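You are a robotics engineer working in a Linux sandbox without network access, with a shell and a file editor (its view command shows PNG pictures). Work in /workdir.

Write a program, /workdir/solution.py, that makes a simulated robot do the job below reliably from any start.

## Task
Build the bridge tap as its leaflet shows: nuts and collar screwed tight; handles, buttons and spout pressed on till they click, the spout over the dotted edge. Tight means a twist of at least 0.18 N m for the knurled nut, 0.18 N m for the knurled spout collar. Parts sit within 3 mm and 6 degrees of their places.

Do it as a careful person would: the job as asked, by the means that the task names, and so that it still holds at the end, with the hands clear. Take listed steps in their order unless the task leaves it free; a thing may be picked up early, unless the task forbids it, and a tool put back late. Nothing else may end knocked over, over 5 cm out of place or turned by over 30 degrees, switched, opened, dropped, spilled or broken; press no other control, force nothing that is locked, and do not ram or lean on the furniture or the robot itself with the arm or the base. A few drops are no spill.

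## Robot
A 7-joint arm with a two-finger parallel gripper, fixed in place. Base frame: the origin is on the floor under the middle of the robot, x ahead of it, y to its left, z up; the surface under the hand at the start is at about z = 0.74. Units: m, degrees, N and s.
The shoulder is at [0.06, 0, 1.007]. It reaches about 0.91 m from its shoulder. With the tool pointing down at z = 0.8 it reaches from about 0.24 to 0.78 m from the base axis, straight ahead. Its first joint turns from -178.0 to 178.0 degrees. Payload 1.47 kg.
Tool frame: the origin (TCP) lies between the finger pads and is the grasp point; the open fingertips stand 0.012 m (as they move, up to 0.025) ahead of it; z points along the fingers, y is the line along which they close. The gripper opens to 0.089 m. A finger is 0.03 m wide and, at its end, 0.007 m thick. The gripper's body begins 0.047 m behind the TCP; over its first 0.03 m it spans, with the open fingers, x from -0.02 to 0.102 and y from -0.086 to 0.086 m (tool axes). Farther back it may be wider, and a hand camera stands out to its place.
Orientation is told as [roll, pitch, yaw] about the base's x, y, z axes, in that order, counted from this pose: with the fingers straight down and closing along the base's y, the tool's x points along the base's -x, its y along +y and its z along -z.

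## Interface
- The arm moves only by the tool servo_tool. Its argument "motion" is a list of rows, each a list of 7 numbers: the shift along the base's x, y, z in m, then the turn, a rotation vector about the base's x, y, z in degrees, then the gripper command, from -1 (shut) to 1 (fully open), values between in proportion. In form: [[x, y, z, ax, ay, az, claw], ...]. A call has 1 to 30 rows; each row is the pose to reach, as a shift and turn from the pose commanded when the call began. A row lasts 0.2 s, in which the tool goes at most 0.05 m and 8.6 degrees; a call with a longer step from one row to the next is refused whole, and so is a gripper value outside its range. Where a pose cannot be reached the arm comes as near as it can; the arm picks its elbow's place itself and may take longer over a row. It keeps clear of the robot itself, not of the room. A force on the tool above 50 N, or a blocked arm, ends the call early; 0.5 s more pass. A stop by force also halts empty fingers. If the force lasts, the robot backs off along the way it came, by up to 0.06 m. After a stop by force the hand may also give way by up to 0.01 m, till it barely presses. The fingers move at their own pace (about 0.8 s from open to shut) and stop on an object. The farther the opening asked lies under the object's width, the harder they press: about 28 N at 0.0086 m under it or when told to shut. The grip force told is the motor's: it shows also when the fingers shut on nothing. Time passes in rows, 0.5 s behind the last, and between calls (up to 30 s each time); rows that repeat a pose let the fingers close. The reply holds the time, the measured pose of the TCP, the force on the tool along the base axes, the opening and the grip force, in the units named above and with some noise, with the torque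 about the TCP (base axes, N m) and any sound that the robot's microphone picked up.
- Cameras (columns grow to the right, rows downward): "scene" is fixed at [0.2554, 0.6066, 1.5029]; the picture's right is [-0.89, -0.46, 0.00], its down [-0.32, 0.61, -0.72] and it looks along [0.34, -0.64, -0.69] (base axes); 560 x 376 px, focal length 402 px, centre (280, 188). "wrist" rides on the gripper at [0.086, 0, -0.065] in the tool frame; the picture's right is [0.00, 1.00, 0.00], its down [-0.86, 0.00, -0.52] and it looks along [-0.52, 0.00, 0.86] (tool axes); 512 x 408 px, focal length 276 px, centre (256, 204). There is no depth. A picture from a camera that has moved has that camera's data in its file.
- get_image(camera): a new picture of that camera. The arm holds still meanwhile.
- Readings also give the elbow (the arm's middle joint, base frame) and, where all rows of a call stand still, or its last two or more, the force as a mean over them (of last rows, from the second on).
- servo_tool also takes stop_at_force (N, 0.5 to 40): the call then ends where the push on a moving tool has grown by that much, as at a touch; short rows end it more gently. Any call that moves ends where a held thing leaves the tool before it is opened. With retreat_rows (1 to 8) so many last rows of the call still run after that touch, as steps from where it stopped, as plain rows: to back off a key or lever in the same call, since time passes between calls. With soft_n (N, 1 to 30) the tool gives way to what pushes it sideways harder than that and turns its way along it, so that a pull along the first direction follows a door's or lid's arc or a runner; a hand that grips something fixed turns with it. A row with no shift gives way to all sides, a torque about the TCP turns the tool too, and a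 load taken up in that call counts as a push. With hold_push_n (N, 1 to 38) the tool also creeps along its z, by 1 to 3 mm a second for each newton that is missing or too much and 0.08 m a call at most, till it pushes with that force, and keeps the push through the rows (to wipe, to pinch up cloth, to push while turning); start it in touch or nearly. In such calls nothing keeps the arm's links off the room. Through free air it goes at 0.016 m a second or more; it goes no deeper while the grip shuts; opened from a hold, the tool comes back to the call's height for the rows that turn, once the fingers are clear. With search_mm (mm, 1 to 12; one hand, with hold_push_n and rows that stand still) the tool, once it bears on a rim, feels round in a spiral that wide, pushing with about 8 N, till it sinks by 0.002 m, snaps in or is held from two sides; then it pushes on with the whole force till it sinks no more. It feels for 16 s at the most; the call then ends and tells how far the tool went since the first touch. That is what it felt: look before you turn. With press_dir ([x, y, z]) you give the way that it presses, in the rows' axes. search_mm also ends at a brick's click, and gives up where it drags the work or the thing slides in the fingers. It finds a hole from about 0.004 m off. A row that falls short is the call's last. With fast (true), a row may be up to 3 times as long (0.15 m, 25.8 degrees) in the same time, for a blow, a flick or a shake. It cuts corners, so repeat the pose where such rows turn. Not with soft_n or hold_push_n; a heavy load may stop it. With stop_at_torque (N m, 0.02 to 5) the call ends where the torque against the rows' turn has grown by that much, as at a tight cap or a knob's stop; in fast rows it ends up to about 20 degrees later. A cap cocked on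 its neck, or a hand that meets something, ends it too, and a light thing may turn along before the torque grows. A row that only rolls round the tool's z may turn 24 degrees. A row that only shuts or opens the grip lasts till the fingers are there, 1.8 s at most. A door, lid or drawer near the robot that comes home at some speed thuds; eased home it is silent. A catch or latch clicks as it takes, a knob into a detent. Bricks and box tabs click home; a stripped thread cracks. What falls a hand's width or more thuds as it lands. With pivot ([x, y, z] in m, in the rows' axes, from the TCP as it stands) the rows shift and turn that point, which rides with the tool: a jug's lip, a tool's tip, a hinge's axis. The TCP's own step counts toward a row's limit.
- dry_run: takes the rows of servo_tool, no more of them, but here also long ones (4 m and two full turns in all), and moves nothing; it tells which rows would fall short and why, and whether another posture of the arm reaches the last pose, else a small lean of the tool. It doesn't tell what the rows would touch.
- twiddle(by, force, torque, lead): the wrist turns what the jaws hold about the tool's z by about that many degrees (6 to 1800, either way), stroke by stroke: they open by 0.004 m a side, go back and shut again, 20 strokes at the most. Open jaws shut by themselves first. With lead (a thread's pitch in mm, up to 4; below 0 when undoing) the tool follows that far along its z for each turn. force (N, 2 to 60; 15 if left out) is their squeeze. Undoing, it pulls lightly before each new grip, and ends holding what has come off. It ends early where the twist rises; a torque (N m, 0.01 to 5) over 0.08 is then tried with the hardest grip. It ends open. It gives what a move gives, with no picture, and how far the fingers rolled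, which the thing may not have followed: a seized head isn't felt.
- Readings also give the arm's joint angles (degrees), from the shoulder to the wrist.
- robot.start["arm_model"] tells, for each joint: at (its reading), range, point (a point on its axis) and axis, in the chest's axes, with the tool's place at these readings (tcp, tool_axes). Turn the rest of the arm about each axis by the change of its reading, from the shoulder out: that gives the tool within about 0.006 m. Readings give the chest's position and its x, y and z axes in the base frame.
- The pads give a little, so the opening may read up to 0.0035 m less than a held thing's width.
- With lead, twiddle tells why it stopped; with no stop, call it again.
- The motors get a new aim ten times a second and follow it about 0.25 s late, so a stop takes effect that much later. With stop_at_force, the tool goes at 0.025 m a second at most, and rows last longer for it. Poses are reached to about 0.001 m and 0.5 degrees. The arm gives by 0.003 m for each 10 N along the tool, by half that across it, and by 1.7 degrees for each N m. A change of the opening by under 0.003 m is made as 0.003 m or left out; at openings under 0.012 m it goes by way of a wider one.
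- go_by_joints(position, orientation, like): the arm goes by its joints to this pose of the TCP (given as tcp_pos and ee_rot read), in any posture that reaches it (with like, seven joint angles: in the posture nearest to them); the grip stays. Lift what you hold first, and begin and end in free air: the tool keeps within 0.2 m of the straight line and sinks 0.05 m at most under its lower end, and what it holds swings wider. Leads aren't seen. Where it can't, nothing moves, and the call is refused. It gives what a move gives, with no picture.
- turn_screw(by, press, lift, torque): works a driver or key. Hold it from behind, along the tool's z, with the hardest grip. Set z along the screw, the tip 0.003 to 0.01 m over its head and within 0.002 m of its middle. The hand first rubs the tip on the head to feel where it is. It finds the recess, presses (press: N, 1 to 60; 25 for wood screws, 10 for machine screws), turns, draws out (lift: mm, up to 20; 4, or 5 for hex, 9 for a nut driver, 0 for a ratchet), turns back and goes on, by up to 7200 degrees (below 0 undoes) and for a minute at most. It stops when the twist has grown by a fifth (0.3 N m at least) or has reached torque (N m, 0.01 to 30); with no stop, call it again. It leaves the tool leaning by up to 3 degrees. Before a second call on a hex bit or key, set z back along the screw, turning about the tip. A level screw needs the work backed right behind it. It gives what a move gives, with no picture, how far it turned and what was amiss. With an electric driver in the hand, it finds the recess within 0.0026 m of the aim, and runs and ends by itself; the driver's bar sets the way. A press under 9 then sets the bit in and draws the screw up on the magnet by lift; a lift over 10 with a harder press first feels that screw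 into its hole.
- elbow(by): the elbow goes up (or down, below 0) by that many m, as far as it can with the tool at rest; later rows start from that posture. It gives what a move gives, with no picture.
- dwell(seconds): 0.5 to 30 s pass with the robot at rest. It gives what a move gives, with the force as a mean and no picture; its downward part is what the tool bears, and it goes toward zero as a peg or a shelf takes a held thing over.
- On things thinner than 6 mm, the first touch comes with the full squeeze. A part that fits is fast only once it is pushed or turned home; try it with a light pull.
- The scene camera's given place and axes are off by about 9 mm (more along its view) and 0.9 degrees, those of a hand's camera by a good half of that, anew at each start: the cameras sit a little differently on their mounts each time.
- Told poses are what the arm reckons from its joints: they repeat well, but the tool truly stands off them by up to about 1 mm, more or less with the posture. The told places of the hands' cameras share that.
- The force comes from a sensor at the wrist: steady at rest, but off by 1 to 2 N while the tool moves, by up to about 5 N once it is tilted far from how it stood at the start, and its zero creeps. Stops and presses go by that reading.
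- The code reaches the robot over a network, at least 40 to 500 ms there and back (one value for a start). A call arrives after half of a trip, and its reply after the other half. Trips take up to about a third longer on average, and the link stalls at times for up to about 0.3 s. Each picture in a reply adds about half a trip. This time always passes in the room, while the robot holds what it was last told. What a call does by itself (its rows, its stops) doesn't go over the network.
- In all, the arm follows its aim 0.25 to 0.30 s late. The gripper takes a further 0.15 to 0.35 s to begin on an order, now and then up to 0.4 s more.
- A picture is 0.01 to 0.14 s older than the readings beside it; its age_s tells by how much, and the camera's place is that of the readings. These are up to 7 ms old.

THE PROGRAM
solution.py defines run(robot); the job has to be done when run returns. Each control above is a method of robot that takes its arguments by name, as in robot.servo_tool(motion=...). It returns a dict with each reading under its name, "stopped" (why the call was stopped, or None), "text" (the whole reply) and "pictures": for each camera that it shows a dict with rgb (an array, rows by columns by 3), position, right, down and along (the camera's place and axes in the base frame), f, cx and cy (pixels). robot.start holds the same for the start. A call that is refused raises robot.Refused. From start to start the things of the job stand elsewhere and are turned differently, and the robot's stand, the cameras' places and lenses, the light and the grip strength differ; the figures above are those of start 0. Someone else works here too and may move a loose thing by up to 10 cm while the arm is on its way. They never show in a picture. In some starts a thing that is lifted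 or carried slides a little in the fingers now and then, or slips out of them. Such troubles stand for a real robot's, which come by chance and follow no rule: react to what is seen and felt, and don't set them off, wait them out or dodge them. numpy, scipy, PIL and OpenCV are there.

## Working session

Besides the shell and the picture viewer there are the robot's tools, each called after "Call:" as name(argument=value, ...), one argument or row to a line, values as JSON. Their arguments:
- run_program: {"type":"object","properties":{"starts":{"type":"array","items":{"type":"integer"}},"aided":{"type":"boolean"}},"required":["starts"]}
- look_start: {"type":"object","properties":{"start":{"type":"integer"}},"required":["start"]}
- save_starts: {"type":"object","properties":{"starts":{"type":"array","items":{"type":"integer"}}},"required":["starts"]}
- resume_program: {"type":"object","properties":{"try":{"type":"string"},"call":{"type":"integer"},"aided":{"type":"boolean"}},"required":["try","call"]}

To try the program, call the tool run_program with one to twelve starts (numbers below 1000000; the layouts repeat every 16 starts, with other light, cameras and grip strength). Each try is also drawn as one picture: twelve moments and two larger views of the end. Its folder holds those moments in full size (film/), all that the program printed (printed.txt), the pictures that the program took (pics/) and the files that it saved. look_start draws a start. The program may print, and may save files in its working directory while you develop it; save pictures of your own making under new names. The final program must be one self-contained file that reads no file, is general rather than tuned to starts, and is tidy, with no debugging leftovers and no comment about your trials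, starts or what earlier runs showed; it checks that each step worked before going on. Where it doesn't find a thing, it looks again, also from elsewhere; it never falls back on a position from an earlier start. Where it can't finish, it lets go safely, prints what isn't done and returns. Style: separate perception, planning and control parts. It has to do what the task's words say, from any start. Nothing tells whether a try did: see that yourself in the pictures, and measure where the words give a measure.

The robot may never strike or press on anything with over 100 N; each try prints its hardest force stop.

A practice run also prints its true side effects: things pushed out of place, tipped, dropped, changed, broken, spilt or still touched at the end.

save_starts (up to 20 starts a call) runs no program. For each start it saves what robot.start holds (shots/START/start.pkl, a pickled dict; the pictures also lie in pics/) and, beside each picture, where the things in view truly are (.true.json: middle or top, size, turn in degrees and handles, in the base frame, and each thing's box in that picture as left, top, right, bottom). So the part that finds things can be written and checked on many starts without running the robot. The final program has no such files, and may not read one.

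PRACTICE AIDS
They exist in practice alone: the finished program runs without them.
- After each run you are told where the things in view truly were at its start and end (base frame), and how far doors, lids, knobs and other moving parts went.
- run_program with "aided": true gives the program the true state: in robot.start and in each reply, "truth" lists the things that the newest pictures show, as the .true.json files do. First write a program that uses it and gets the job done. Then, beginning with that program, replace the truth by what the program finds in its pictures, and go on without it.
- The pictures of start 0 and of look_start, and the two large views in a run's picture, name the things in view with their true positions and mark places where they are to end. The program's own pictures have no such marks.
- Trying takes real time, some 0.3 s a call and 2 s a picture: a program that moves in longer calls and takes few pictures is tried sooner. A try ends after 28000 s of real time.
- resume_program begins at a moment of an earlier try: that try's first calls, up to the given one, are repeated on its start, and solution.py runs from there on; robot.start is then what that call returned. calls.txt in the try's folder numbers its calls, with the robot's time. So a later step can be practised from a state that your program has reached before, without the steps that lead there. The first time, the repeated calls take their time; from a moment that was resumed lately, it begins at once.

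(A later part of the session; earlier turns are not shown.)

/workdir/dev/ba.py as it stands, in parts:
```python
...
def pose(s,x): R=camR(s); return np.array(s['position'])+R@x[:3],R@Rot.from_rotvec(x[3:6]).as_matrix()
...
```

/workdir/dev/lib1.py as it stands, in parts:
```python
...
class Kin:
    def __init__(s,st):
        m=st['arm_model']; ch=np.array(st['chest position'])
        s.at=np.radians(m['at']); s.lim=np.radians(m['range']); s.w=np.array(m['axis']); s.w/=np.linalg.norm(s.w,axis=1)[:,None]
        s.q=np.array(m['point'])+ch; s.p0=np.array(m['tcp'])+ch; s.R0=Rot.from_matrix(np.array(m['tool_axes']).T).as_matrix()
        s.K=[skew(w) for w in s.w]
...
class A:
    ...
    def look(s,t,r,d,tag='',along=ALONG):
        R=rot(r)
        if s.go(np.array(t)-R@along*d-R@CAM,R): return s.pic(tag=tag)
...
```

```bash
mkdir -p /workdir/src; cd /workdir/src; cat > 00_head.py <<'E'
"""Builds the bridge tap from its kit of loose parts.

The file has six parts:
  geometry    poses and rotations
  models      the shapes of the kit and of the hand
  perception  finds things by laying their outlines and colours over the wrist camera's pictures
  planning    kinematics, clearance, viewpoints, grasps and paths
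  control     free moves, guarded moves, gripping, pressing and screwing
  job         the leaflet's steps, each of them checked

Lengths are in metres and angles in degrees, except where a table says millimetres.
"""
from dataclasses import dataclass, field
from functools import cached_property, lru_cache
from itertools import product

import cv2
import numpy as np
from scipy import ndimage
from scipy.optimize import least_squares
from scipy.sparse.csgraph import dijkstra
from scipy.spatial.transform import Rotation

MM = 0.001
X, Y, Z = np.eye(3)


class Setback(Exception):
    """A step did not work, and may be tried again after a fresh look."""


class Unfinished(Exception):
    """The job cannot be carried on."""

E
cat > 10_geometry.py <<'E'

# ======================================================================================
# Geometry. A pose is a 4 x 4 matrix; every function here also takes stacks of them.
# ======================================================================================

def norm(vectors):
    return np.linalg.norm(vectors, axis=-1)


def unit(vectors):
    vectors = np.asarray(vectors, float)
    return vectors / np.maximum(norm(vectors), 1e-12)[..., None]


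def angle_between(a, b):
    return np.degrees(np.arccos(np.clip((unit(a) * unit(b)).sum(-1), -1, 1)))


def wrapped(angle, period=360):
    return (angle + period / 2) % period - period / 2


def grid(*ranges):
    """All combinations of the given values, one flat array for each range."""
    return [values.ravel() for values in np.meshgrid(*ranges, indexing="ij")]


def shift(x=0.0, y=0.0, z=0.0):
    x, y, z = np.broadcast_arrays(x, y, z)
    poses = np.tile(np.eye(4), x.shape + (1, 1))
    poses[..., :3, 3] = np.stack([x, y, z], -1)
    return poses


def shift_by(vectors):
    return shift(*np.moveaxis(np.asarray(vectors, float), -1, 0))


def turn_by(rotation_vectors):
    vectors = np.asarray(rotation_vectors, float)
    poses = np.tile(np.eye(4), vectors.shape[:-1] + (1, 1))
    matrices = Rotation.from_rotvec(vectors.reshape(-1, 3), degrees=True).as_matrix()
    poses[..., :3, :3] = matrices.reshape(vectors.shape[:-1] + (3, 3))
    return poses


def turn(axis, angle):
    return turn_by(np.asarray(angle, float)[..., None] * axis)


def turn_onto(a, b):
    """The shortest turn that takes direction a to direction b."""
    return turn_by(unit(np.cross(a, b) + 1e-9 * X) * angle_between(a, b)[..., None])


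def position(poses):
    return poses[..., :3, 3]


def axis_of(poses):
    return poses[..., :3, 2]


def tilt_of(poses):
    return angle_between(axis_of(poses), Z)


def yaw_of(poses):
    return np.degrees(np.arctan2(poses[..., 1, 0], poses[..., 0, 0]))


def placed_at(poses, points):
    """The same orientations at other positions."""
    return shift_by(points - position(poses)) @ poses


def inverse(poses):
    return np.linalg.inv(poses)


def apply(poses, points):
    return points @ np.swapaxes(poses[..., :3, :3], -1, -2) + poses[..., None, :3, 3]


def nudged(poses, steps):
    """Poses shifted by steps[:3] and turned about their own origins by steps[3:], in base axes."""
    steps = np.asarray(steps, float)
    return placed_at(turn_by(steps[..., 3:]) @ poses, position(poses) + steps[..., :3])


def step_between(start, end):
    """The steps for which nudged(start, steps) is end."""
    turns = end[..., :3, :3] @ np.swapaxes(start[..., :3, :3], -1, -2)
    vectors = Rotation.from_matrix(turns.reshape(-1, 3, 3)).as_rotvec(degrees=True)
    return np.concatenate([position(end) - position(start), vectors.reshape(turns.shape[:-1])], -1)


def sphere_directions(count):
    """Unit vectors spread evenly over the sphere."""
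    z = 1 - (2 * np.arange(count) + 1) / count
    around = np.arange(count) * np.pi * (3 - np.sqrt(5))
    return np.stack([np.sqrt(1 - z * z) * np.cos(around), np.sqrt(1 - z * z) * np.sin(around), z], -1)


@dataclass
class Solid:
    """A box or a cylinder about its z, used to keep clear of things and to test lines of sight."""
    pose: np.ndarray
    half: np.ndarray
    is_round: bool = False

    def moved(self, pose):
        return Solid(pose @ self.pose, self.half, self.is_round)

    def distance(self, points):
        """Signed distance of the points from the surface."""
        x, y, z = np.moveaxis(np.abs((points - position(self.pose)) @ self.pose[:3, :3]), -1, 0)
        if self.is_round:
            excess = [np.hypot(x, y) - self.half[0], z - self.half[2]]
        else:
            excess = [x - self.half[0], y - self.half[1], z - self.half[2]]
        outside = np.sqrt(sum(np.maximum(e, 0) ** 2 for e in excess))
        return outside + np.minimum(np.maximum.reduce(excess), 0)

    def skin(self, spacing):
        """Points on the surface, no farther apart than spacing."""
        x, y, z = [np.linspace(-h, h, int(np.ceil(2 * h / spacing)) + 1) for h in self.half]
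        if self.is_round:
            around, z = grid(np.linspace(0, 2 * np.pi, max(12, 3 * len(x)), endpoint=False), z)
            points = np.stack([self.half[0] * np.cos(around), self.half[0] * np.sin(around), z], -1)
        else:
            points = np.stack(grid(x, y, z), -1)
            points = points[(np.abs(points) > self.half - 1e-6).any(1)]
        return apply(self.pose, points)

    def corners(self):
        return apply(self.pose, np.array(list(product((-1, 1), repeat=3))) * self.half)


def box(xs, ys, zs):
    """A box from its bounds in millimetres."""
    bounds = np.sort(np.array([xs, ys, zs], float)) * MM
    return Solid(shift_by(bounds.mean(1)), np.diff(bounds)[:, 0] / 2)


def cylinder(radius, zs, x=0, y=0):
    """An upright cylinder from its measures in millimetres."""
    return Solid(shift(x * MM, y * MM, np.mean(zs) * MM), np.array([radius, radius, np.ptp(zs) / 2]) * MM, True)


def distance_to(solids, points, horizon=0.05):
    """Signed distance of each point from the nearest solid, up to the horizon."""
    distances = np.full(points.shape[:-1], horizon)
    flat = points.reshape(-1, 3)
    low, high = flat.min(0) - horizon, flat.max(0) + horizon
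    for solid in solids:
        extent = np.abs(solid.pose[:3, :3]) @ solid.half
        if (position(solid.pose) + extent > low).all() and (position(solid.pose) - extent < high).all():
            distances = np.minimum(distances, solid.distance(points))
    return distances

E
cd ..; python3 - <<'E'
import pickle,cv2,numpy as np
s=pickle.load(open('runs/014_start9/shots.pkl','rb'))
ims=[x['rgb'][...,::-1] for x in s if x['cam']=='wrist']
im=np.vstack([np.hstack(ims[:3]),np.hstack(ims[3:6])]); cv2.imwrite('v/a.png',(255*(im/255.)**.6).astype('u1'))
E
```

```text
(no output)
```

View /workdir/v/a.png

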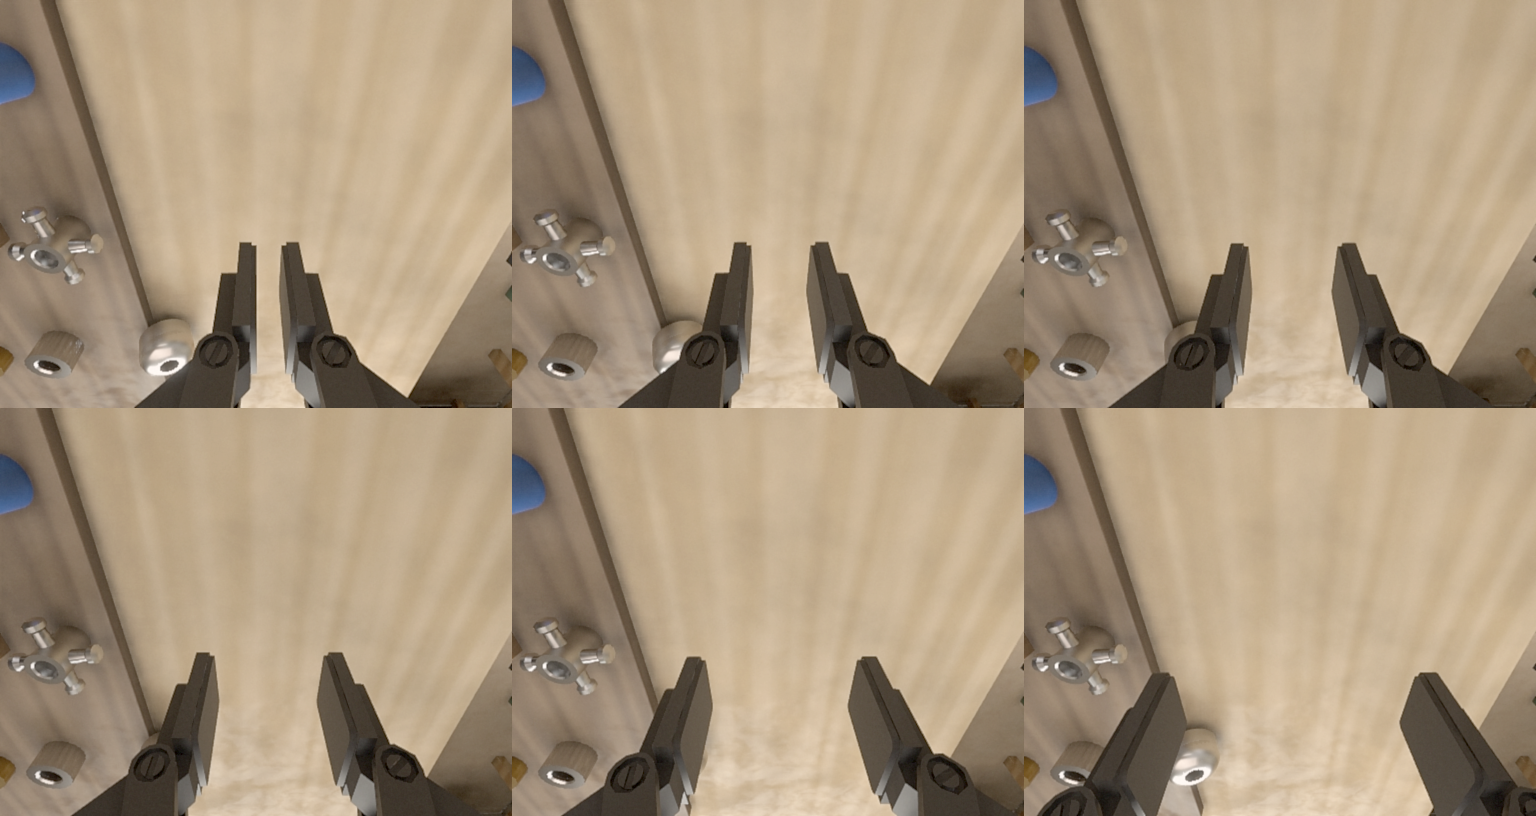

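```bash
cd /workdir/src; cat > 25_hand.py <<'E'

DOWN = turn(Y, 180)          # the tool's orientation at roll, pitch and yaw zero
FULL_OPENING = 0.0889
PAD_HALF_WIDTH = 0.015
PAD_LENGTH = 0.036


def tip_reach(opening):
    """How far the fingertips stand ahead of the TCP; the fingers swing on a 55 mm linkage."""
    return np.sqrt(0.055 ** 2 - (opening / 2 - 0.009) ** 2) - 0.0299


def finger_solids(opening):
    """Fingers and their linkage in the tool frame."""
    y, tip = opening / 2 / MM, tip_reach(opening) / MM
    solids = []
    for side in (1, -1):
        for half_width, ys, zs in ((15, (y, y + 6.5), (tip - 17, tip)),
                                   (15, (y, y + 12), (tip - 40, tip - 17)),
                                   (18, (y + 3, y + 20), (tip - 56, tip - 38)),
                                   (18, (y + 5, y + 34), (tip - 68, tip - 50)),
                                   (18, (12, y + 42), (-75, tip - 64))):
            solids.append(box((-half_width, half_width), side * np.array(ys), zs))
    return solids


PALM_SOLIDS = [box((-22, 22), (-50, 50), (-85, -47)), box((-37, 37), (-52, 52), (-160, -85)),
               box((-62, -22), (-20, 20), (-125, -68)), box((58, 110), (-23, 23), (-112, -47)),
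               box((37, 85), (-22, 22), (-132, -108)), cylinder(46, (-250, -160))]


@lru_cache(maxsize=None)
def _hand_points(opening_mm):
    fingers = [solid.skin(0.008 if i % 5 < 2 else 0.018)
               for i, solid in enumerate(finger_solids(opening_mm * MM))]
    return np.concatenate(fingers + [solid.skin(0.02) for solid in PALM_SOLIDS])


def hand_points(opening):
    """Points on the skin of the hand in the tool frame."""
    return _hand_points(round(opening / MM))

E
cat > 50_kinematics.py <<'E'

# ======================================================================================
# Planning
# ======================================================================================

class Kinematics:
    """The arm's geometry as the robot tells it. Postures are solved with the elbow up."""

    ELBOW_UP = np.array([0.0, 35, 0, 80, 0, 65, 0])
    LEAST_BEND = 35      # the elbow is kept this far from straight

    def __init__(self, start):
        model = start["arm_model"]
        chest = shift_by(start["chest position"])
        tool = shift_by(model["tcp"])
        tool[:3, :3] = Rotation.from_matrix(np.transpose(model["tool_axes"])).as_matrix()
        self.tool = chest @ tool
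        self.rest = np.array(model["at"], float)
        self.limits = np.array(model["range"], float) + [4, -4]
        self.axes = unit(model["axis"])
        self.points = apply(chest, np.array(model["point"], float))
        self.shoulder = self.points[1]

    def forward(self, joints):
        """Tool poses, and a point on each joint's axis and its direction, for rows of joint angles."""
        chain = np.tile(np.eye(4), (len(joints), 1, 1))
        points, axes = [], []
        for point, axis, angles in zip(self.points, self.axes, (joints - self.rest).T):
            points.append(chain[:, :3, :3] @ point + position(chain))
            axes.append(chain[:, :3, :3] @ axis)
            link = turn(axis, angles)
            link[:, :3, 3] = point - link[:, :3, :3] @ point
            chain = chain @ link
        return chain @ self.tool, np.stack(points, 1), np.stack(axes, 1)

    def jacobian(self, joints):
        """Tool poses, and the tool's shift and turn for each radian of each joint."""
        poses, points, axes = self.forward(joints)
        columns = np.concatenate([np.cross(axes, position(poses)[:, None] - points), axes], -1)
        return poses, np.swapaxes(columns, 1, 2)

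    def solve(self, poses):
        """Joint angles for the poses, and which of the poses can be reached."""
        joints = np.tile(self.ELBOW_UP, (len(poses), 1))
        offsets = position(poses) - self.shoulder
        joints[:, 0] = np.degrees(np.arctan2(offsets[:, 1], offsets[:, 0]))
        left = inverse(self.forward(joints)[0]) @ poses
        joints[:, 6] = np.degrees(np.arctan2(left[:, 1, 0] - left[:, 0, 1], left[:, 0, 0] + left[:, 1, 1]))
        weights = np.array([1, 1, 1, 0.3, 0.3, 0.3])
        for _ in range(16):
            reached, jacobian = self.jacobian(joints)
            errors = step_between(reached, poses) * weights
            errors[:, 3:] = np.radians(errors[:, 3:])
            jacobian = jacobian * weights[:, None]
            jacobian[:, :, 2] = 0
            transposed = np.swapaxes(jacobian, 1, 2)
            change = np.degrees(transposed @ np.linalg.solve(jacobian @ transposed + 2e-4 * np.eye(6),
                                                             errors[..., None]))[..., 0]
            joints += change * np.minimum(1, 25 / (np.abs(change).max(1, keepdims=True) + 1e-9))
            joints[:, 3] = np.maximum(joints[:, 3], self.LEAST_BEND)
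        joints[:, 6] = wrapped(joints[:, 6])
        within = ((joints > self.limits[:, 0]) & (joints < self.limits[:, 1])).all(1)
        return joints, within & (norm(errors) < 0.0005)

    def link_spheres(self, joints):
        """Centres and radii of spheres that cover the upper arm, the forearm and the wrist."""
        _, points, axes = self.forward(joints)
        shoulder, upper, elbow, wrist, flange = (points[:, i] for i in (1, 2, 3, 5, 6))
        centres = [shoulder + (upper - shoulder) * share for share in (0.35, 0.5, 0.65, 0.8, 1.0)]
        centres += [elbow] + [wrist - axes[:, 4] * back for back in np.arange(0, 0.33, 0.04)] + [flange]
        return np.stack(centres, 1), np.array([0.058] * 6 + [0.052] * 10)

    def may_reach(self, poses):
        """A quick test that weeds out most poses that are too far away."""
        flange = position(poses) - 0.247 * axis_of(poses) - self.shoulder
        along = (flange * axis_of(poses)).sum(-1)
        across = np.sqrt(np.maximum(norm(flange) ** 2 - along ** 2, 0))
        return np.hypot(across - 0.076, along) < 0.65

E
cat > 55_paths.py <<'E'

class Pathfinder:
    """Finds postures, viewpoints and paths that keep the arm and the hand clear of the scene."""

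    MARGIN = 0.018

    def __init__(self, kinematics, scene):
        self.kinematics = kinematics
        self.scene = scene

    def clearance(self, joints, poses, points, solids):
        """How far the arm's links and the given tool points stay from the solids, for each pose."""
        centres, radii = self.kinematics.link_spheres(joints)
        links = (distance_to(solids, centres, 0.1) - radii).min(1)
        tool = apply(poses, points)
        above_unknown = tool[..., 2].min(1) - self.scene.unknown_below
        return np.minimum.reduce([links, distance_to(solids, tool, 0.03).min(1), above_unknown])

    def usable(self, poses, points, solids, margin):
        """Which poses can be reached with that much room around the given tool points."""
        good = self.kinematics.may_reach(poses)
        if good.any():
            joints, reached = self.kinematics.solve(poses[good])
            if reached.any():
                reached[reached] = self.clearance(joints[reached], poses[good][reached], points, solids) > margin
            good[good] = reached
        return good

    def viewpoint(self, target, distance, points, now, earlier=(), slant=30, subject=None):
        """A tool pose that shows the target from about that distance and slant, unlike earlier sight lines."""
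        yaw, pitch, bearing, stretch = grid(np.arange(0, 360, 15), (-30, -15, 0, 15, 30, 45, 60),
                                            (6, 18, 32), (1, 1.2, 1.5, 1.9, 2.4))
        poses = turn(Z, yaw) @ turn(Y, pitch) @ DOWN
        sights = axis_of(poses @ turn(Y, -bearing))
        cameras = target - sights * (distance * stretch)[:, None]
        poses = placed_at(poses, cameras - poses[:, :3, :3] @ CAMERA_PLACE)
        cost = (np.abs(angle_between(sights, -Z) - slant) / 15 + np.abs(pitch) / 40 + np.abs(bearing - 28) / 60
                + 3 * (stretch - 1) + norm(step_between(now, poses)[:, 3:]) / 300)
        for sight in earlier:
            cost += 4 * np.maximum(0, 1 - angle_between(sights, sight) / 42)
        rays = target - sights[:, None] * np.arange(0.03, distance, 0.006)[:, None]
        cost += 400 * np.maximum(0, 0.014 - distance_to(self.scene.solids(subject), rays).min(1))
        solids = self.scene.solids()
        for batch in by_cost(cost, self.kinematics.may_reach(poses)):
            good = self.usable(poses[batch], points, solids, self.MARGIN)
            if good.any():
                return poses[batch[good][0]]
        return None

    def route(self, joints, goal, points, solids):
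        """Joint angles to pass through on the way to the goal pose, or None."""
        start = self.kinematics.forward(joints[None])[0][0]
        poses = np.concatenate([[start, goal], self._refuges(start), self._refuges(goal)])
        nodes, good = self.kinematics.solve(poses)
        if not good[1]:
            return None
        nodes[0] = joints
        room = self.clearance(nodes, poses, points, solids)
        good = good & (room > self.MARGIN / 2)
        good[:2] = True
        nodes, poses, room = nodes[good], poses[good], np.minimum(room[good], self.MARGIN)
        lengths = (norm(position(poses)[:, None] - position(poses)) + 0.06
                   + norm((nodes[:, None] - nodes)[..., 3:]) / 1500)
        checked = set()
        while True:
            total, before = dijkstra(lengths, indices=0, return_predecessors=True)
            if np.isinf(total[1]):
                return None
            chain = [1]
            while chain[0] != 0:
                chain.insert(0, before[chain[0]])
            edges = [edge for edge in zip(chain, chain[1:]) if edge not in checked]
            if not edges:
                return nodes[chain]
            for a, b in edges:
                checked.add((a, b))
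                if not self._is_free(nodes[a], nodes[b], room[a], room[b], points, solids):
                    lengths[a, b] = lengths[b, a] = np.inf
                    break

    def _refuges(self, pose):
        """Poses behind, above and robot-ward of a pose, through which a path may lead."""
        inward = unit((self.kinematics.shoulder - position(pose)) * [1, 1, 0])
        upright = placed_at(turn_onto(axis_of(pose), -Z) @ pose, position(pose))
        rise, pull = grid((0.03, 0.06, 0.1, 0.15, 0.21, 0.28, 0.34), (0, 0.4, 0.9))
        lifts = shift_by(rise[:, None] * (Z + pull[:, None] * inward))
        backs = pose @ shift(z=-np.array([0.02, 0.05, 0.1, 0.16]))
        return np.concatenate([backs, lifts @ pose] + [lifts[9:] @ upright] * bool(tilt_of(pose) < 170))

    def _is_free(self, a, b, room_a, room_b, points, solids):
        """Whether a straight move of the joints keeps the margin, which may taper toward tight ends."""
        levers = np.array([0.8, 0.8, 0.5, 0.55, 0.3, 0.3, 0.11])
        count = int(norm(np.radians(b - a) * levers) / 0.012) + 3
        joints = np.linspace(a, b, count)
        poses = self.kinematics.forward(joints)[0]
        gone = np.r_[0, np.cumsum(norm(np.diff(position(poses), axis=0)))]
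        needed = np.minimum(room_a + 0.15 * gone, room_b + 0.15 * (gone[-1] - gone))
        needed = np.minimum(needed, self.MARGIN) - 0.0015
        for first in range(0, count, 12):
            part = slice(first, first + 12)
            if (self.clearance(joints[part], poses[part], points, solids) < needed[part]).any():
                return False
        return True


def by_cost(cost, allowed=True, size=32):
    """Batches of indices, the cheapest first."""
    order = np.argsort(cost)
    order = order[np.broadcast_to(allowed, cost.shape)[order]]
    return [order[first:first + size] for first in range(0, len(order), size)]

E
cat > 70_control.py <<'E'

# ======================================================================================
# Control
# ======================================================================================

class Arm:
    """The robot's controls in terms of poses. `aim` follows the pose last commanded."""

    def __init__(self, robot, kinematics):
        self.robot = robot
        self.kinematics = kinematics
        self.reading = robot.start
        self.aim = self.pose
        self.asked_opening = self.opening
        self.clicked = False

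    @property
    def pose(self):
        pose = shift_by(self.reading["tcp_pos"])
        pose[:3, :3] = Rotation.from_euler("xyz", self.reading["ee_rot"], degrees=True).as_matrix()
        return pose @ DOWN

    @property
    def joints(self):
        return np.array(self.reading["joint angles"], float)

    @property
    def opening(self):
        return self.reading["gripper_width"]

    @property
    def force(self):
        return np.array(self.reading.get("mean force", self.reading["force"]), float)

    def _note(self, reading):
        self.reading = reading
        self.clicked |= any(line.startswith("heard") and ("snap" in line or "click" in line)
                            for line in reading["text"].splitlines())

    def follow(self, waypoints, goal):
        """Goes through the joint waypoints to the goal pose, in hops that stay close to the planned path."""
        hops = []
        for a, b in zip(waypoints, waypoints[1:]):
            count = int(max(np.abs(b - a)[:6].max() / 40, abs(b - a)[6] / 170)) + 1
            hops.extend(np.linspace(a, b, count + 1)[1:])
        poses = self.kinematics.forward(np.array(hops))[0]
        poses[-1] = goal
        for joints, pose in zip(hops, poses):
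            angles = Rotation.from_matrix((pose @ DOWN)[:3, :3]).as_euler("xyz", degrees=True)
            try:
                self._note(self.robot.go_by_joints(position=position(pose).tolist(), orientation=angles.tolist(),
                                                   like=joints.tolist()))
                self.aim = pose
            except self.robot.Refused:
                self.slide(pose, 0.03)
            if self.reading["stopped"]:
                self.aim = self.pose
                raise Setback(f"the arm was stopped on its way: {self.reading['stopped']}")

    def slide(self, goal, stride=0.01, guard=None, hold=0):
        """Goes straight to the goal, stride by stride. With a guard force, tells whether it touched on the way."""
        whole = step_between(self.aim, goal)
        count = int(max(norm(whole[:3]) / stride, norm(whole[3:]) / 6)) + 1
        poses = nudged(self.aim, whole * np.r_[np.arange(1, count + 1) / count, np.ones(hold)][:, None])
        claw = float(np.clip(2 * self.asked_opening / FULL_OPENING - 1, -1, 1))
        options = {"stop_at_force": guard} if guard else {}
        for first in range(0, len(poses), 30):
            start, batch = self.aim, poses[first:first + 30]
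            rows = [step + [claw] for step in step_between(start, batch).tolist()]
            self._note(self.robot.servo_tool(motion=rows, **options))
            self.aim = batch[-1]
            if self.reading["stopped"] or "out of reach" in self.reading["text"]:
                step = step_between(start, batch[-1])
                share = (position(self.pose) - position(start)) @ step[:3] / max(step[:3] @ step[:3], 1e-12)
                self.aim = nudged(start, step * np.clip(share, 0, 1))
                if guard and "as much as was asked" in (self.reading["stopped"] or ""):
                    return True
                self.aim = self.pose
                raise Setback(f"a straight move fell short: {self.reading['stopped'] or 'out of reach'}")
        return False

    def rest(self, rows=3):
        """Holds still till the readings are steady."""
        self.slide(self.aim, hold=rows - 1)

    def open_to(self, opening):
        self.asked_opening = opening
        self.slide(self.aim)

    def picture(self, camera="wrist"):
        return self.robot.get_image(camera=camera)["pictures"][camera]

E
cd ..; cat > dev/collect.py <<'E'
# data collection with a world made from the saved truth
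import sys,glob,json,pickle,time,os
src=''.join(open(f'/workdir/src/{n}.py').read() for n in('00_head','10_geometry','25_hand','50_kinematics','55_paths','70_control'))
exec(src)
CAMERA_PLACE=np.array([0.0863,0,-0.0646])
BODY={i:(.64,-.05,0) for i in range(16)}; BODY.update({4:(.64,-.15,0),13:(.64,-.15,0),5:(.64,-.25,0),8:(.64,0,0),9:(.64,0,0),11:(.69,-.1,0),15:(.64,.05,0),7:(.417,-.488,-45),10:(.61,.2,180)})
def truth(l):
    T={}
    for f in glob.glob(f'/workdir/shots/{l}/pics/*.true.json'):
        for t in json.load(open(f))['things']: T[(t['name'],tuple(t['centre']))]=t
    return [t for t in T.values() if not t['name'].startswith(('tap ','swan'))]
class Sc:
    def __init__(s,l):
        s.B=shift(*BODY[l][:2])@turn(Z,BODY[l][2]); s.parts=truth(l); s.unknown_below=0
        sheet=Solid(shift(.24,-.093 if l==10 else 0,.8725)@turn(Y,27),np.array([.004,.225 if l==10 else .32,.15]))
        s.fixed=[box((-2000,2000),(-2000,2000),(0,740))]+[x.moved(s.B) for x in [box((-125,125),(-370,370),(740,752)),box((-55,55),(-130,130),(752,800)),box((-22,22),(-112,112),(800,877)),
          box((68,108),(-340,-190),(752,972)),sheet,box((-100,300),(-700,-420),(740,830))]]
        s.ps=[cylinder(max(t['size'])*500,(740,t['foot_top_z'][1]*1000),t['centre'][0]*1000,t['centre'][1]*1000) for t in s.parts]
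    def solids(s,subject=None): return s.fixed+[p for i,p in enumerate(s.ps) if i!=subject]
def layout(start):
    for l in range(16):
        a={(t['name'],tuple(t['centre'])) for t in truth(l)}; b={(t['name'],tuple(t['centre'])) for t in start['truth']}
        if len(a&b)>5: return l
def run(robot):
    sys.stdout=open('log.txt','w',buffering=1)
    l=layout(robot.start); sc=Sc(l); k=Kinematics(robot.start); pf=Pathfinder(k,sc); arm=Arm(robot,k); shots=[]
    print('layout',l,len(sc.parts))
    def look(t,d,tag,**kw):
        t0=time.process_time(); pts=hand_points(arm.opening); P=pf.viewpoint(np.array(t),d,pts,arm.aim,**kw)
        if P is None: print(tag,'no view'); return
        w=pf.route(arm.joints,P,pts,sc.solids())
        if w is None: print(tag,'no route'); return
        t1=time.process_time(); r0=time.time(); arm.follow(w,P); arm.rest(); r1=time.time()
        r=robot.get_image(camera='wrist'); p=r['pictures']['wrist']
        shots.append(dict(p,tag=tag,tool=arm.pose,opening=arm.opening,joints=arm.joints,truth=r['truth']))
        s=np.array(t)-p['position']
        print(tag,'d %.2f slant %.0f tilt %.0f'%(norm(s),angle_between(s,-Z),180-tilt_of(P)),len(w),'cpu %.2f move %.1f pic %.1f t %.0f'%(t1-t0,r1-r0,time.time()-r1,arm.reading['time_s']),np.round(step_between(P,arm.pose)*[1e3,1e3,1e3,1,1,1],1),'dq %.1f'%np.abs(arm.joints-w[-1]).max())
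        return unit(s)
    B=lambda x,y,z:apply(sc.B,np.array([[x,y,z]]))[0]
    try:
        arm.slide(shift(z=max(0,1.12-arm.aim[2,3]))@arm.aim,0.03)
        sc.unknown_below=1.02
        for x,y in((0,0),(-.08,-.3),(.12,-.25),(.14,0),(.12,.25),(-.08,.3),(-.12,0)): look(B(x,y,.75),.4,'high',slant=5)
        sc.unknown_below=0
        E=[]
        for y,d,sl in((0,.17,30),(0,.17,30),(0,.17,30),(.09,.14,10),(.09,.15,35),(-.09,.14,10),(-.09,.15,35),(0,.22,45)):
            s=look(B(0,y,.86),d,'cal',slant=sl,earlier=E[-3:]); E+=[s] if s is not None else []
        for x,y in[(-.09,y) for y in(-.34,-.17,0,.17,.34)]+[(.11,y) for y in(.34,.17,0,-.15,-.34)]: look(B(x,y,.75),.26,'mid',slant=10)
        order=sorted(range(len(sc.parts)),key=lambda i:(inverse(sc.B)@np.r_[sc.parts[i]['centre'],1])[1])
        for i in order:
            t=sc.parts[i]; E=[]
            if t['tilt']<3 and (i+l)%2 and np.hypot(t['centre'][0]-.06,t['centre'][1])<.72: continue
            for j in range(3):
                s=look(t['centre'],.16,f"close {i} {t['name']}",earlier=E,subject=i); E+=[s] if s is not None else []
        E=[]
        for j in range(3):
            s=look(B(.088,-.265,.87),.24,'spout',earlier=E,slant=45); E+=[s] if s is not None else []
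    finally:
        pickle.dump(dict(layout=l,shots=shots,parts=sc.parts,B=sc.B,start=robot.start),open('data.pkl','wb'))
E
cat > solution.py <<'E'
import sys; sys.path.insert(0,'/workdir/dev')
from collect import run
E
python3 - <<'E'
import sys; sys.path.insert(0,'dev')
from collect import *
st=pickle.load(open('shots/10/start.pkl','rb')); k=Kinematics(st); sc=Sc(10); pf=Pathfinder(k,sc)
print(len(hand_points(.0889)))
q=np.array(st['joint angles']); now=k.forward(q[None])[0][0]; print(position(now),st['tcp_pos']); c,r=k.link_spheres(q[None]); print(c[0].round(2))
for i,t in enumerate(sc.parts):
    t0=time.time(); P=pf.viewpoint(np.array(t['centre']),.16,hand_points(.0889),now,subject=i); t1=time.time()
    w=pf.route(q,P,hand_points(.0889),sc.solids()); print(t['name'],position(P).round(3),tilt_of(P).round(),None if w is None else len(w),round(t1-t0,2),round(time.time()-t1,2)); 
    if w is not None: q=w[-1]; now=P
E
```

```text
880
[0.30877897 0.40919095 1.12120745] [0.3089, 0.4089, 1.1207]
[[0.06 0.   1.11]
 [0.06 0.   1.15]
 [0.06 0.   1.2 ]
 [0.06 0.   1.24]
 [0.06 0.   1.3 ]
 [0.09 0.05 1.3 ]
 [0.27 0.34 1.37]
 [0.25 0.31 1.37]
 [0.23 0.28 1.37]
 [0.21 0.24 1.37]
 [0.19 0.21 1.37]
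 [0.17 0.17 1.37]
 [0.14 0.14 1.37]
 [0.12 0.1  1.37]
 [0.1  0.07 1.38]
 [0.31 0.41 1.27]]
valve seat [ 0.549 -0.073  0.828] 180.0 3 0.05 0.04
red tap cartridge [0.61  0.417 0.873] 165.0 4 0.05 0.23
valve shroud [0.707 0.139 0.836] 180.0 4 0.03 0.12
valve seat [0.505 0.307 0.896] 180.0 3 0.1 0.14
blue tap cartridge [0.785 0.054 0.846] 165.0 3 0.03 0.09
valve shroud [0.703 0.39  0.859] 165.0 2 0.04 0.04
spout bush [ 0.5   -0.025  0.829] 180.0 4 0.03 0.38
knurled nut [ 0.743 -0.126  0.826] 180.0 2 0.03 0.03
cross handle [ 0.655 -0.061  0.837] 180.0 2 0.04 0.02
red index button [0.623 0.411 0.867] 135.0 4 0.11 0.35
knurled nut [0.654 0.482 0.831] 165.0 3 0.05 0.07
cross handle [0.64  0.405 0.861] 180.0 None 0.08 0.88
blue index button [ 0.74  -0.18   0.819] 180.0 2 0.03 0.04
knurled spout collar [ 0.602 -0.131  0.833] 180.0 2 0.03 0.02
```

Call:
run_program(
  starts=[32],
  aided=true,
)

```text
start 32: the program ran to its end; ended at 321 s after 203 calls; force stops 0; side effects: none; picture: runs/015_start32/film.png
truly, at the start (base frame, m): valve seat middle [0.549, 0.146, 0.757], turned -179.0 degrees; red tap cartridge middle [0.799, -0.166, 0.758], turned 110.0 degrees; valve shroud middle [0.545, 0.048, 0.765], turned 19.0 degrees; blue tap cartridge middle [0.589, 0.36, 0.752], turned 178.0 degrees; valve shroud middle [0.554, -0.292, 0.765], turned 172.0 degrees; spout bush middle [0.76, 0.092, 0.758], turned -122.0 degrees; knurled nut middle [0.674, 0.127, 0.758], turned 166.0 degrees; cross handle middle [0.645, 0.215, 0.766], turned -90.0 degrees; red index button middle [0.66, -0.416, 0.76], turned 18.0 degrees; knurled nut middle [0.535, -0.375, 0.758], turned -111.0 degrees; cross handle middle [0.669, -0.318, 0.766], turned 162.0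 degrees; blue index button middle [0.563, 0.274, 0.76], turned -131.0 degrees; knurled spout collar middle [0.598, 0.135, 0.762], turned -175.0 degrees; swan neck spout middle [0.728, -0.315, 0.863], turned 0.0 degrees
truly, at the end (base frame, m): valve seat middle [0.549, 0.146, 0.757], turned -179.0 degrees; red tap cartridge middle [0.799, -0.166, 0.758], turned 110.0 degrees; valve shroud middle [0.545, 0.048, 0.765], turned 19.0 degrees; valve seat middle [0.727, -0.039, 0.757], turned -33.0 degrees; valve shroud middle [0.554, -0.292, 0.765], turned 172.0 degrees; spout bush middle [0.76, 0.092, 0.758], turned -122.0 degrees; red index button middle [0.66, -0.416, 0.76], turned 18.0 degrees; knurled nut middle [0.535, -0.375, 0.758], turned -111.0 degrees; cross handle middle [0.669, -0.318, 0.766], turned 162.0 degrees; blue index button middle [0.563, 0.274, 0.76], turned -131.0 degrees; knurled spout collar middle [0.598, 0.135, 0.762], turned -175.0 degrees; swan neck spout middle [0.728, -0.315, 0.863], turned 0.0 degrees; tap body middle [0.64, -0.05, 0.814], turned -90.0 degrees; blue t-shirt middle [0.918, -0.523, 0.784], its own corners (two of the hem, then the upper outer ends) [[1.012, -0.515, 0.743], [0.907, -0.542, 0.742], [0.999, -0.394, 0.752], [0.987, -0.583, 0.741]], the middle of its top edge [0.808, -0.491, 0.744], 12% lying open; tap kit board middle [0.64, -0.05, 0.808], turned -90.0 degrees
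```

```bash
cd /workdir; cat runs/015_start32/log.txt | cut -c1-170 | head -70
```

```text
layout 0 14
high d 0.40 slant 6 tilt 0 2 cpu 0.17 move 3.8 pic 0.5 t 7 [ 0.1  0.5 -0.1  0.1 -0.   0.2] dq 0.6
high d 0.40 slant 6 tilt 0 2 cpu 0.13 move 5.5 pic 0.6 t 16 [ 0.4  1.   0.1  0.1 -0.1  0.2] dq 2.4
high d 0.40 slant 3 tilt 15 2 cpu 0.12 move 3.0 pic 0.6 t 22 [ 0.1  0.5  0.2 -0.1  0.  -0. ] dq 1.8
high d 0.40 slant 3 tilt 15 2 cpu 0.15 move 2.0 pic 0.5 t 25 [ 0.2  0.3  0.1  0.   0.1 -0.2] dq 2.0
high d 0.40 slant 3 tilt 15 2 cpu 0.14 move 1.8 pic 0.4 t 29 [ 0.1  0.4 -0.   0.   0.1  0.2] dq 0.2
high d 0.40 slant 6 tilt 0 2 cpu 0.14 move 2.8 pic 0.8 t 34 [-0.2  0.3  0.2  0.   0.1  0. ] dq 5.2
high d 0.40 slant 6 tilt 0 2 cpu 0.16 move 2.2 pic 0.5 t 38 [-0.3 -0.2 -0.1  0.   0.1  0. ] dq 0.6
cal d 0.17 slant 18 tilt 0 2 cpu 0.04 move 1.9 pic 0.5 t 41 [ 0.3 -0.   0.   0.   0.1  0. ] dq 0.2
cal d 0.17 slant 32 tilt 0 2 cpu 0.04 move 3.0 pic 0.6 t 46 [-0.1  0.7 -0.4 -0.2  0.  -0. ] dq 0.4
cal d 0.17 slant 32 tilt 0 2 cpu 0.04 move 5.4 pic 0.5 t 55 [-0.3  0.3 -0.2  0.1  0.   0.1] dq 3.7
cal d 0.14 slant 18 tilt 0 2 cpu 0.03 move 2.1 pic 0.5 t 59 [ 0.1  0.1  0.1 -0.1  0.2 -0.1] dq 0.3
cal d 0.15 slant 32 tilt 0 2 cpu 0.03 move 2.8 pic 0.5 t 64 [ 0.2 -0.1 -0.1 -0.1 -0.1 -0.3] dq 0.8
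cal d 0.14 slant 18 tilt 0 2 cpu 0.04 move 2.6 pic 0.6 t 69 [ 0.  -0.1 -0.1  0.2 -0.  -0.3] dq 1.3
cal d 0.15 slant 32 tilt 0 3 cpu 0.08 move 6.1 pic 0.5 t 79 [ 0.3 -0.3 -0.3  0.  -0.1  0. ] dq 4.2
cal d 0.22 slant 32 tilt 0 2 cpu 0.04 move 2.5 pic 0.5 t 84 [ 0.   0.1  0.  -0.3 -0.1 -0.2] dq 2.6
mid d 0.26 slant 6 tilt 0 2 cpu 0.06 move 2.8 pic 0.5 t 88 [-0.1 -0.  -0.3  0.2  0.   0.1] dq 1.4
mid d 0.26 slant 6 tilt 0 2 cpu 0.07 move 1.8 pic 0.6 t 92 [-0.1  0.3 -0.1  0.2  0.   0.1] dq 2.8
mid d 0.26 slant 6 tilt 0 2 cpu 0.07 move 2.6 pic 0.5 t 96 [-0.3  0.2  0.   0.   0.   0.1] dq 0.8
mid d 0.26 slant 6 tilt 0 2 cpu 0.06 move 1.9 pic 0.5 t 100 [ 0.1  0.5 -0.1  0.   0.   0. ] dq 0.8
mid d 0.26 slant 6 tilt 0 2 cpu 0.06 move 2.5 pic 0.5 t 105 [0.2 0.3 0.3 0.  0.  0.1] dq 0.2
mid d 0.26 slant 6 tilt 0 2 cpu 0.07 move 3.3 pic 0.5 t 110 [ 0.3  0.1  0.3 -0.1  0.   0. ] dq 3.3
mid d 0.26 slant 6 tilt 0 2 cpu 0.07 move 1.9 pic 0.5 t 114 [ 0.1 -0.  -0.3 -0.1  0.   0. ] dq 2.2
mid d 0.26 slant 6 tilt 0 2 cpu 0.07 move 1.6 pic 0.6 t 117 [ 0.  -0.1  0.2 -0.1  0.   0. ] dq 0.5
mid d 0.26 slant 6 tilt 0 2 cpu 0.06 move 2.5 pic 0.5 t 122 [ 0.1  0.3 -0.2 -0.  -0.  -0.1] dq 0.5
mid d 0.26 slant 48 tilt 30 4 cpu 0.32 move 4.2 pic 0.6 t 129 [-0.1 -0.1  0.2  0.  -0.   0.1] dq 1.4
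close 9 red index button d 0.16 slant 18 tilt 0 4 cpu 0.21 move 4.6 pic 0.5 t 136 [-0.1  0.1 -0.2 -0.2  0.  -0.1] dq 0.3
close 9 red index button d 0.16 slant 24 tilt 30 3 cpu 0.24 move 4.7 pic 0.5 t 144 [ 1.  -0.6  0.1  0.   0.1  0.1] dq 0.8
close 9 red index button d 0.16 slant 36 tilt 30 3 cpu 0.10 move 5.0 pic 0.6 t 152 [-0.1  0.   0.5 -0.1  0.2 -0.2] dq 2.1
close 10 knurled nut d 0.16 slant 32 tilt 0 2 cpu 0.04 move 2.0 pic 0.5 t 156 [-0.5 -0.4  0.7  0.4 -0.  -0.1] dq 2.2
close 10 knurled nut d 0.16 slant 32 tilt 0 2 cpu 0.04 move 5.4 pic 0.6 t 165 [-0.4 -0.3  0.4 -0.2  0.1 -0.1] dq 2.4
close 10 knurled nut d 0.16 slant 32 tilt 0 2 cpu 0.04 move 2.9 pic 0.6 t 170 [ 0.1 -0.3  0.4  0.   0.1  0.1] dq 1.2
close 1 red tap cartridge d 0.16 slant 33 tilt 15 4 cpu 0.71 move 7.7 pic 0.6 t 182 [ 0.4  0.1 -0.2 -0.1  0.1 -0. ] dq 0.4
close 1 red tap cartridge d 0.19 slant 36 tilt 30 3 cpu 0.18 move 6.3 pic 1.2 t 192 [ 0.1 -0.1 -0.5 -0.  -0.   0.1] dq 0.9
close 1 red tap cartridge d 0.16 slant 6 tilt 0 2 cpu 0.04 move 3.1 pic 0.5 t 198 [ 0.4  0.1 -0.5 -0.2 -0.1 -0.2] dq 1.6
close 2 valve shroud d 0.16 slant 32 tilt 0 4 cpu 0.33 move 6.4 pic 0.6 t 207 [ 0.2  0.1 -0.1 -0.   0.1 -0. ] dq 1.7
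close 2 valve shroud d 0.16 slant 18 tilt 0 3 cpu 0.06 move 3.7 pic 0.6 t 214 [-0.5 -0.2 -0.7 -0.1  0.  -0.3] dq 1.6
close 2 valve shroud d 0.19 slant 32 tilt 0 2 cpu 0.05 move 3.7 pic 0.5 t 220 [ 0.1  0.1 -0.5  0.  -0.1 -0.2] dq 3.0
close 6 spout bush d 0.16 slant 32 tilt 0 3 cpu 0.13 move 4.9 pic 0.6 t 228 [ 0.4 -0.2  0.1  0.1  0.1  0.2] dq 2.1
close 6 spout bush d 0.16 slant 32 tilt 0 3 cpu 0.05 move 3.3 pic 0.5 t 233 [0.2 0.2 0.3 0.1 0.  0.1] dq 1.7
close 6 spout bush d 0.16 slant 32 tilt 0 4 cpu 0.10 move 4.3 pic 0.5 t 240 [-0.1  0.1  0.   0.1 -0.1  0.3] dq 0.6
close 0 valve seat d 0.16 slant 32 tilt 0 3 cpu 0.16 move 3.7 pic 0.5 t 246 [ 0.5  0.2  0.   0.1 -0.  -0.1] dq 0.5
close 0 valve seat d 0.16 slant 32 tilt 0 3 cpu 0.07 move 3.5 pic 0.5 t 252 [ 0.1 -0.2  0.   0.   0.1  0.1] dq 0.7
close 0 valve seat d 0.16 slant 32 tilt 0 3 cpu 0.06 move 6.3 pic 0.6 t 262 [-0.1  0.1  0.4 -0.1 -0.1 -0.3] dq 0.6
close 8 cross handle d 0.16 slant 32 tilt 0 2 cpu 0.05 move 2.3 pic 0.7 t 266 [-0.3 -0.   0.  -0.1 -0.1 -0.2] dq 0.5
close 8 cross handle d 0.16 slant 32 tilt 0 2 cpu 0.04 move 2.6 pic 0.5 t 271 [ 0.1 -0.2  0.1 -0.1  0.   0.1] dq 0.3
close 8 cross handle d 0.16 slant 32 tilt 0 2 cpu 0.05 move 2.8 pic 0.5 t 275 [ 0.1  0.1 -0.3  0.   0.1  0.1] dq 1.6
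close 12 blue index button d 0.16 slant 32 tilt 0 2 cpu 0.04 move 2.6 pic 0.8 t 280 [-0.4  0.2  0.1  0.1  0.1  0.1] dq 0.3
close 12 blue index button d 0.16 slant 32 tilt 0 2 cpu 0.04 move 2.8 pic 0.5 t 284 [ 0.   0.1  0.   0.2 -0.1  0.1] dq 1.0
close 12 blue index button d 0.16 slant 32 tilt 0 2 cpu 0.04 move 6.0 pic 0.5 t 293 [-0.2  0.3  0.1  0.1 -0.   0. ] dq 0.6
close 4 blue tap cartridge d 0.16 slant 32 tilt 0 2 cpu 0.04 move 2.0 pic 0.5 t 297 [-0.2 -0.1  0.   0.1 -0.   0. ] dq 0.3
close 4 blue tap cartridge d 0.16 slant 32 tilt 0 2 cpu 0.03 move 2.5 pic 0.5 t 301 [-0.1  0.1 -0.5  0.   0.   0.1] dq 0.5
close 4 blue tap cartridge d 0.16 slant 32 tilt 0 2 cpu 0.04 move 2.5 pic 0.5 t 306 [ 0.2  0.5 -0.3  0.   0.1  0.2] dq 0.4
spout d 0.24 slant 62 tilt 30 3 cpu 0.15 move 4.1 pic 0.6 t 312 [-0.  -0.3  0.2  0.1 -0.   0.1] dq 1.7
spout d 0.24 slant 47 tilt 15 2 cpu 0.04 move 2.0 pic 0.6 t 316 [-0.3  0.6 -0.1 -0.1 -0.2 -0.1] dq 2.1
spout d 0.24 slant 62 tilt 30 2 cpu 0.04 move 2.2 pic 0.5 t 320 [-0.3  0.   0.  -0.1 -0.1  0.1] dq 0.2
```

```bash
cd /workdir; python3 - <<'E'
s=open('src/50_kinematics.py').read()
s=s.replace('''    def solve(self, poses):
        """Joint angles for the poses, and which of the poses can be reached."""
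        joints = np.tile(self.ELBOW_UP, (len(poses), 1))
        offsets = position(poses) - self.shoulder
        joints[:, 0] = np.degrees(np.arctan2(offsets[:, 1], offsets[:, 0]))
        left = inverse(self.forward(joints)[0]) @ poses
        joints[:, 6] = np.degrees(np.arctan2(left[:, 1, 0] - left[:, 0, 1], left[:, 0, 0] + left[:, 1, 1]))
''','''    def guess(self, poses):
        """Rough joint angles: the arm swung toward each pose, and the hand rolled to suit it."""
        joints = np.tile(self.ELBOW_UP, (len(poses), 1))
        left = inverse(self.forward(joints[:1])[0])
        offsets = position(poses) - self.shoulder
        joints[:, 0] = np.degrees(np.arctan2(offsets[:, 1], offsets[:, 0]))
        left = left @ turn(Z, -joints[:, 0]) @ poses
        joints[:, 6] = np.degrees(np.arctan2(left[:, 1, 0] - left[:, 0, 1], left[:, 0, 0] + left[:, 1, 1]))
        return joints

    def solve(self, poses):
        """Joint angles for the poses, and which of the poses can be reached."""
        joints = self.guess(poses)
''')
open('src/50_kinematics.py','w').write(s)
s=open('src/55_paths.py').read()
s=s.replace("def viewpoint(self, target, distance, points, now,","def viewpoint(self, target, distance, points, joints,")
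s=s.replace("norm(step_between(now, poses)[:, 3:]) / 300)","np.abs(self.kinematics.guess(poses)[:, 6] - joints[6]) / 200)")
open('src/55_paths.py','w').write(s)
s=open('dev/collect.py').read()
s=s.replace("pts,arm.aim,**kw","pts,arm.joints,**kw")
open('dev/collect.py','w').write(s)
E
```

```text
(no output)
```

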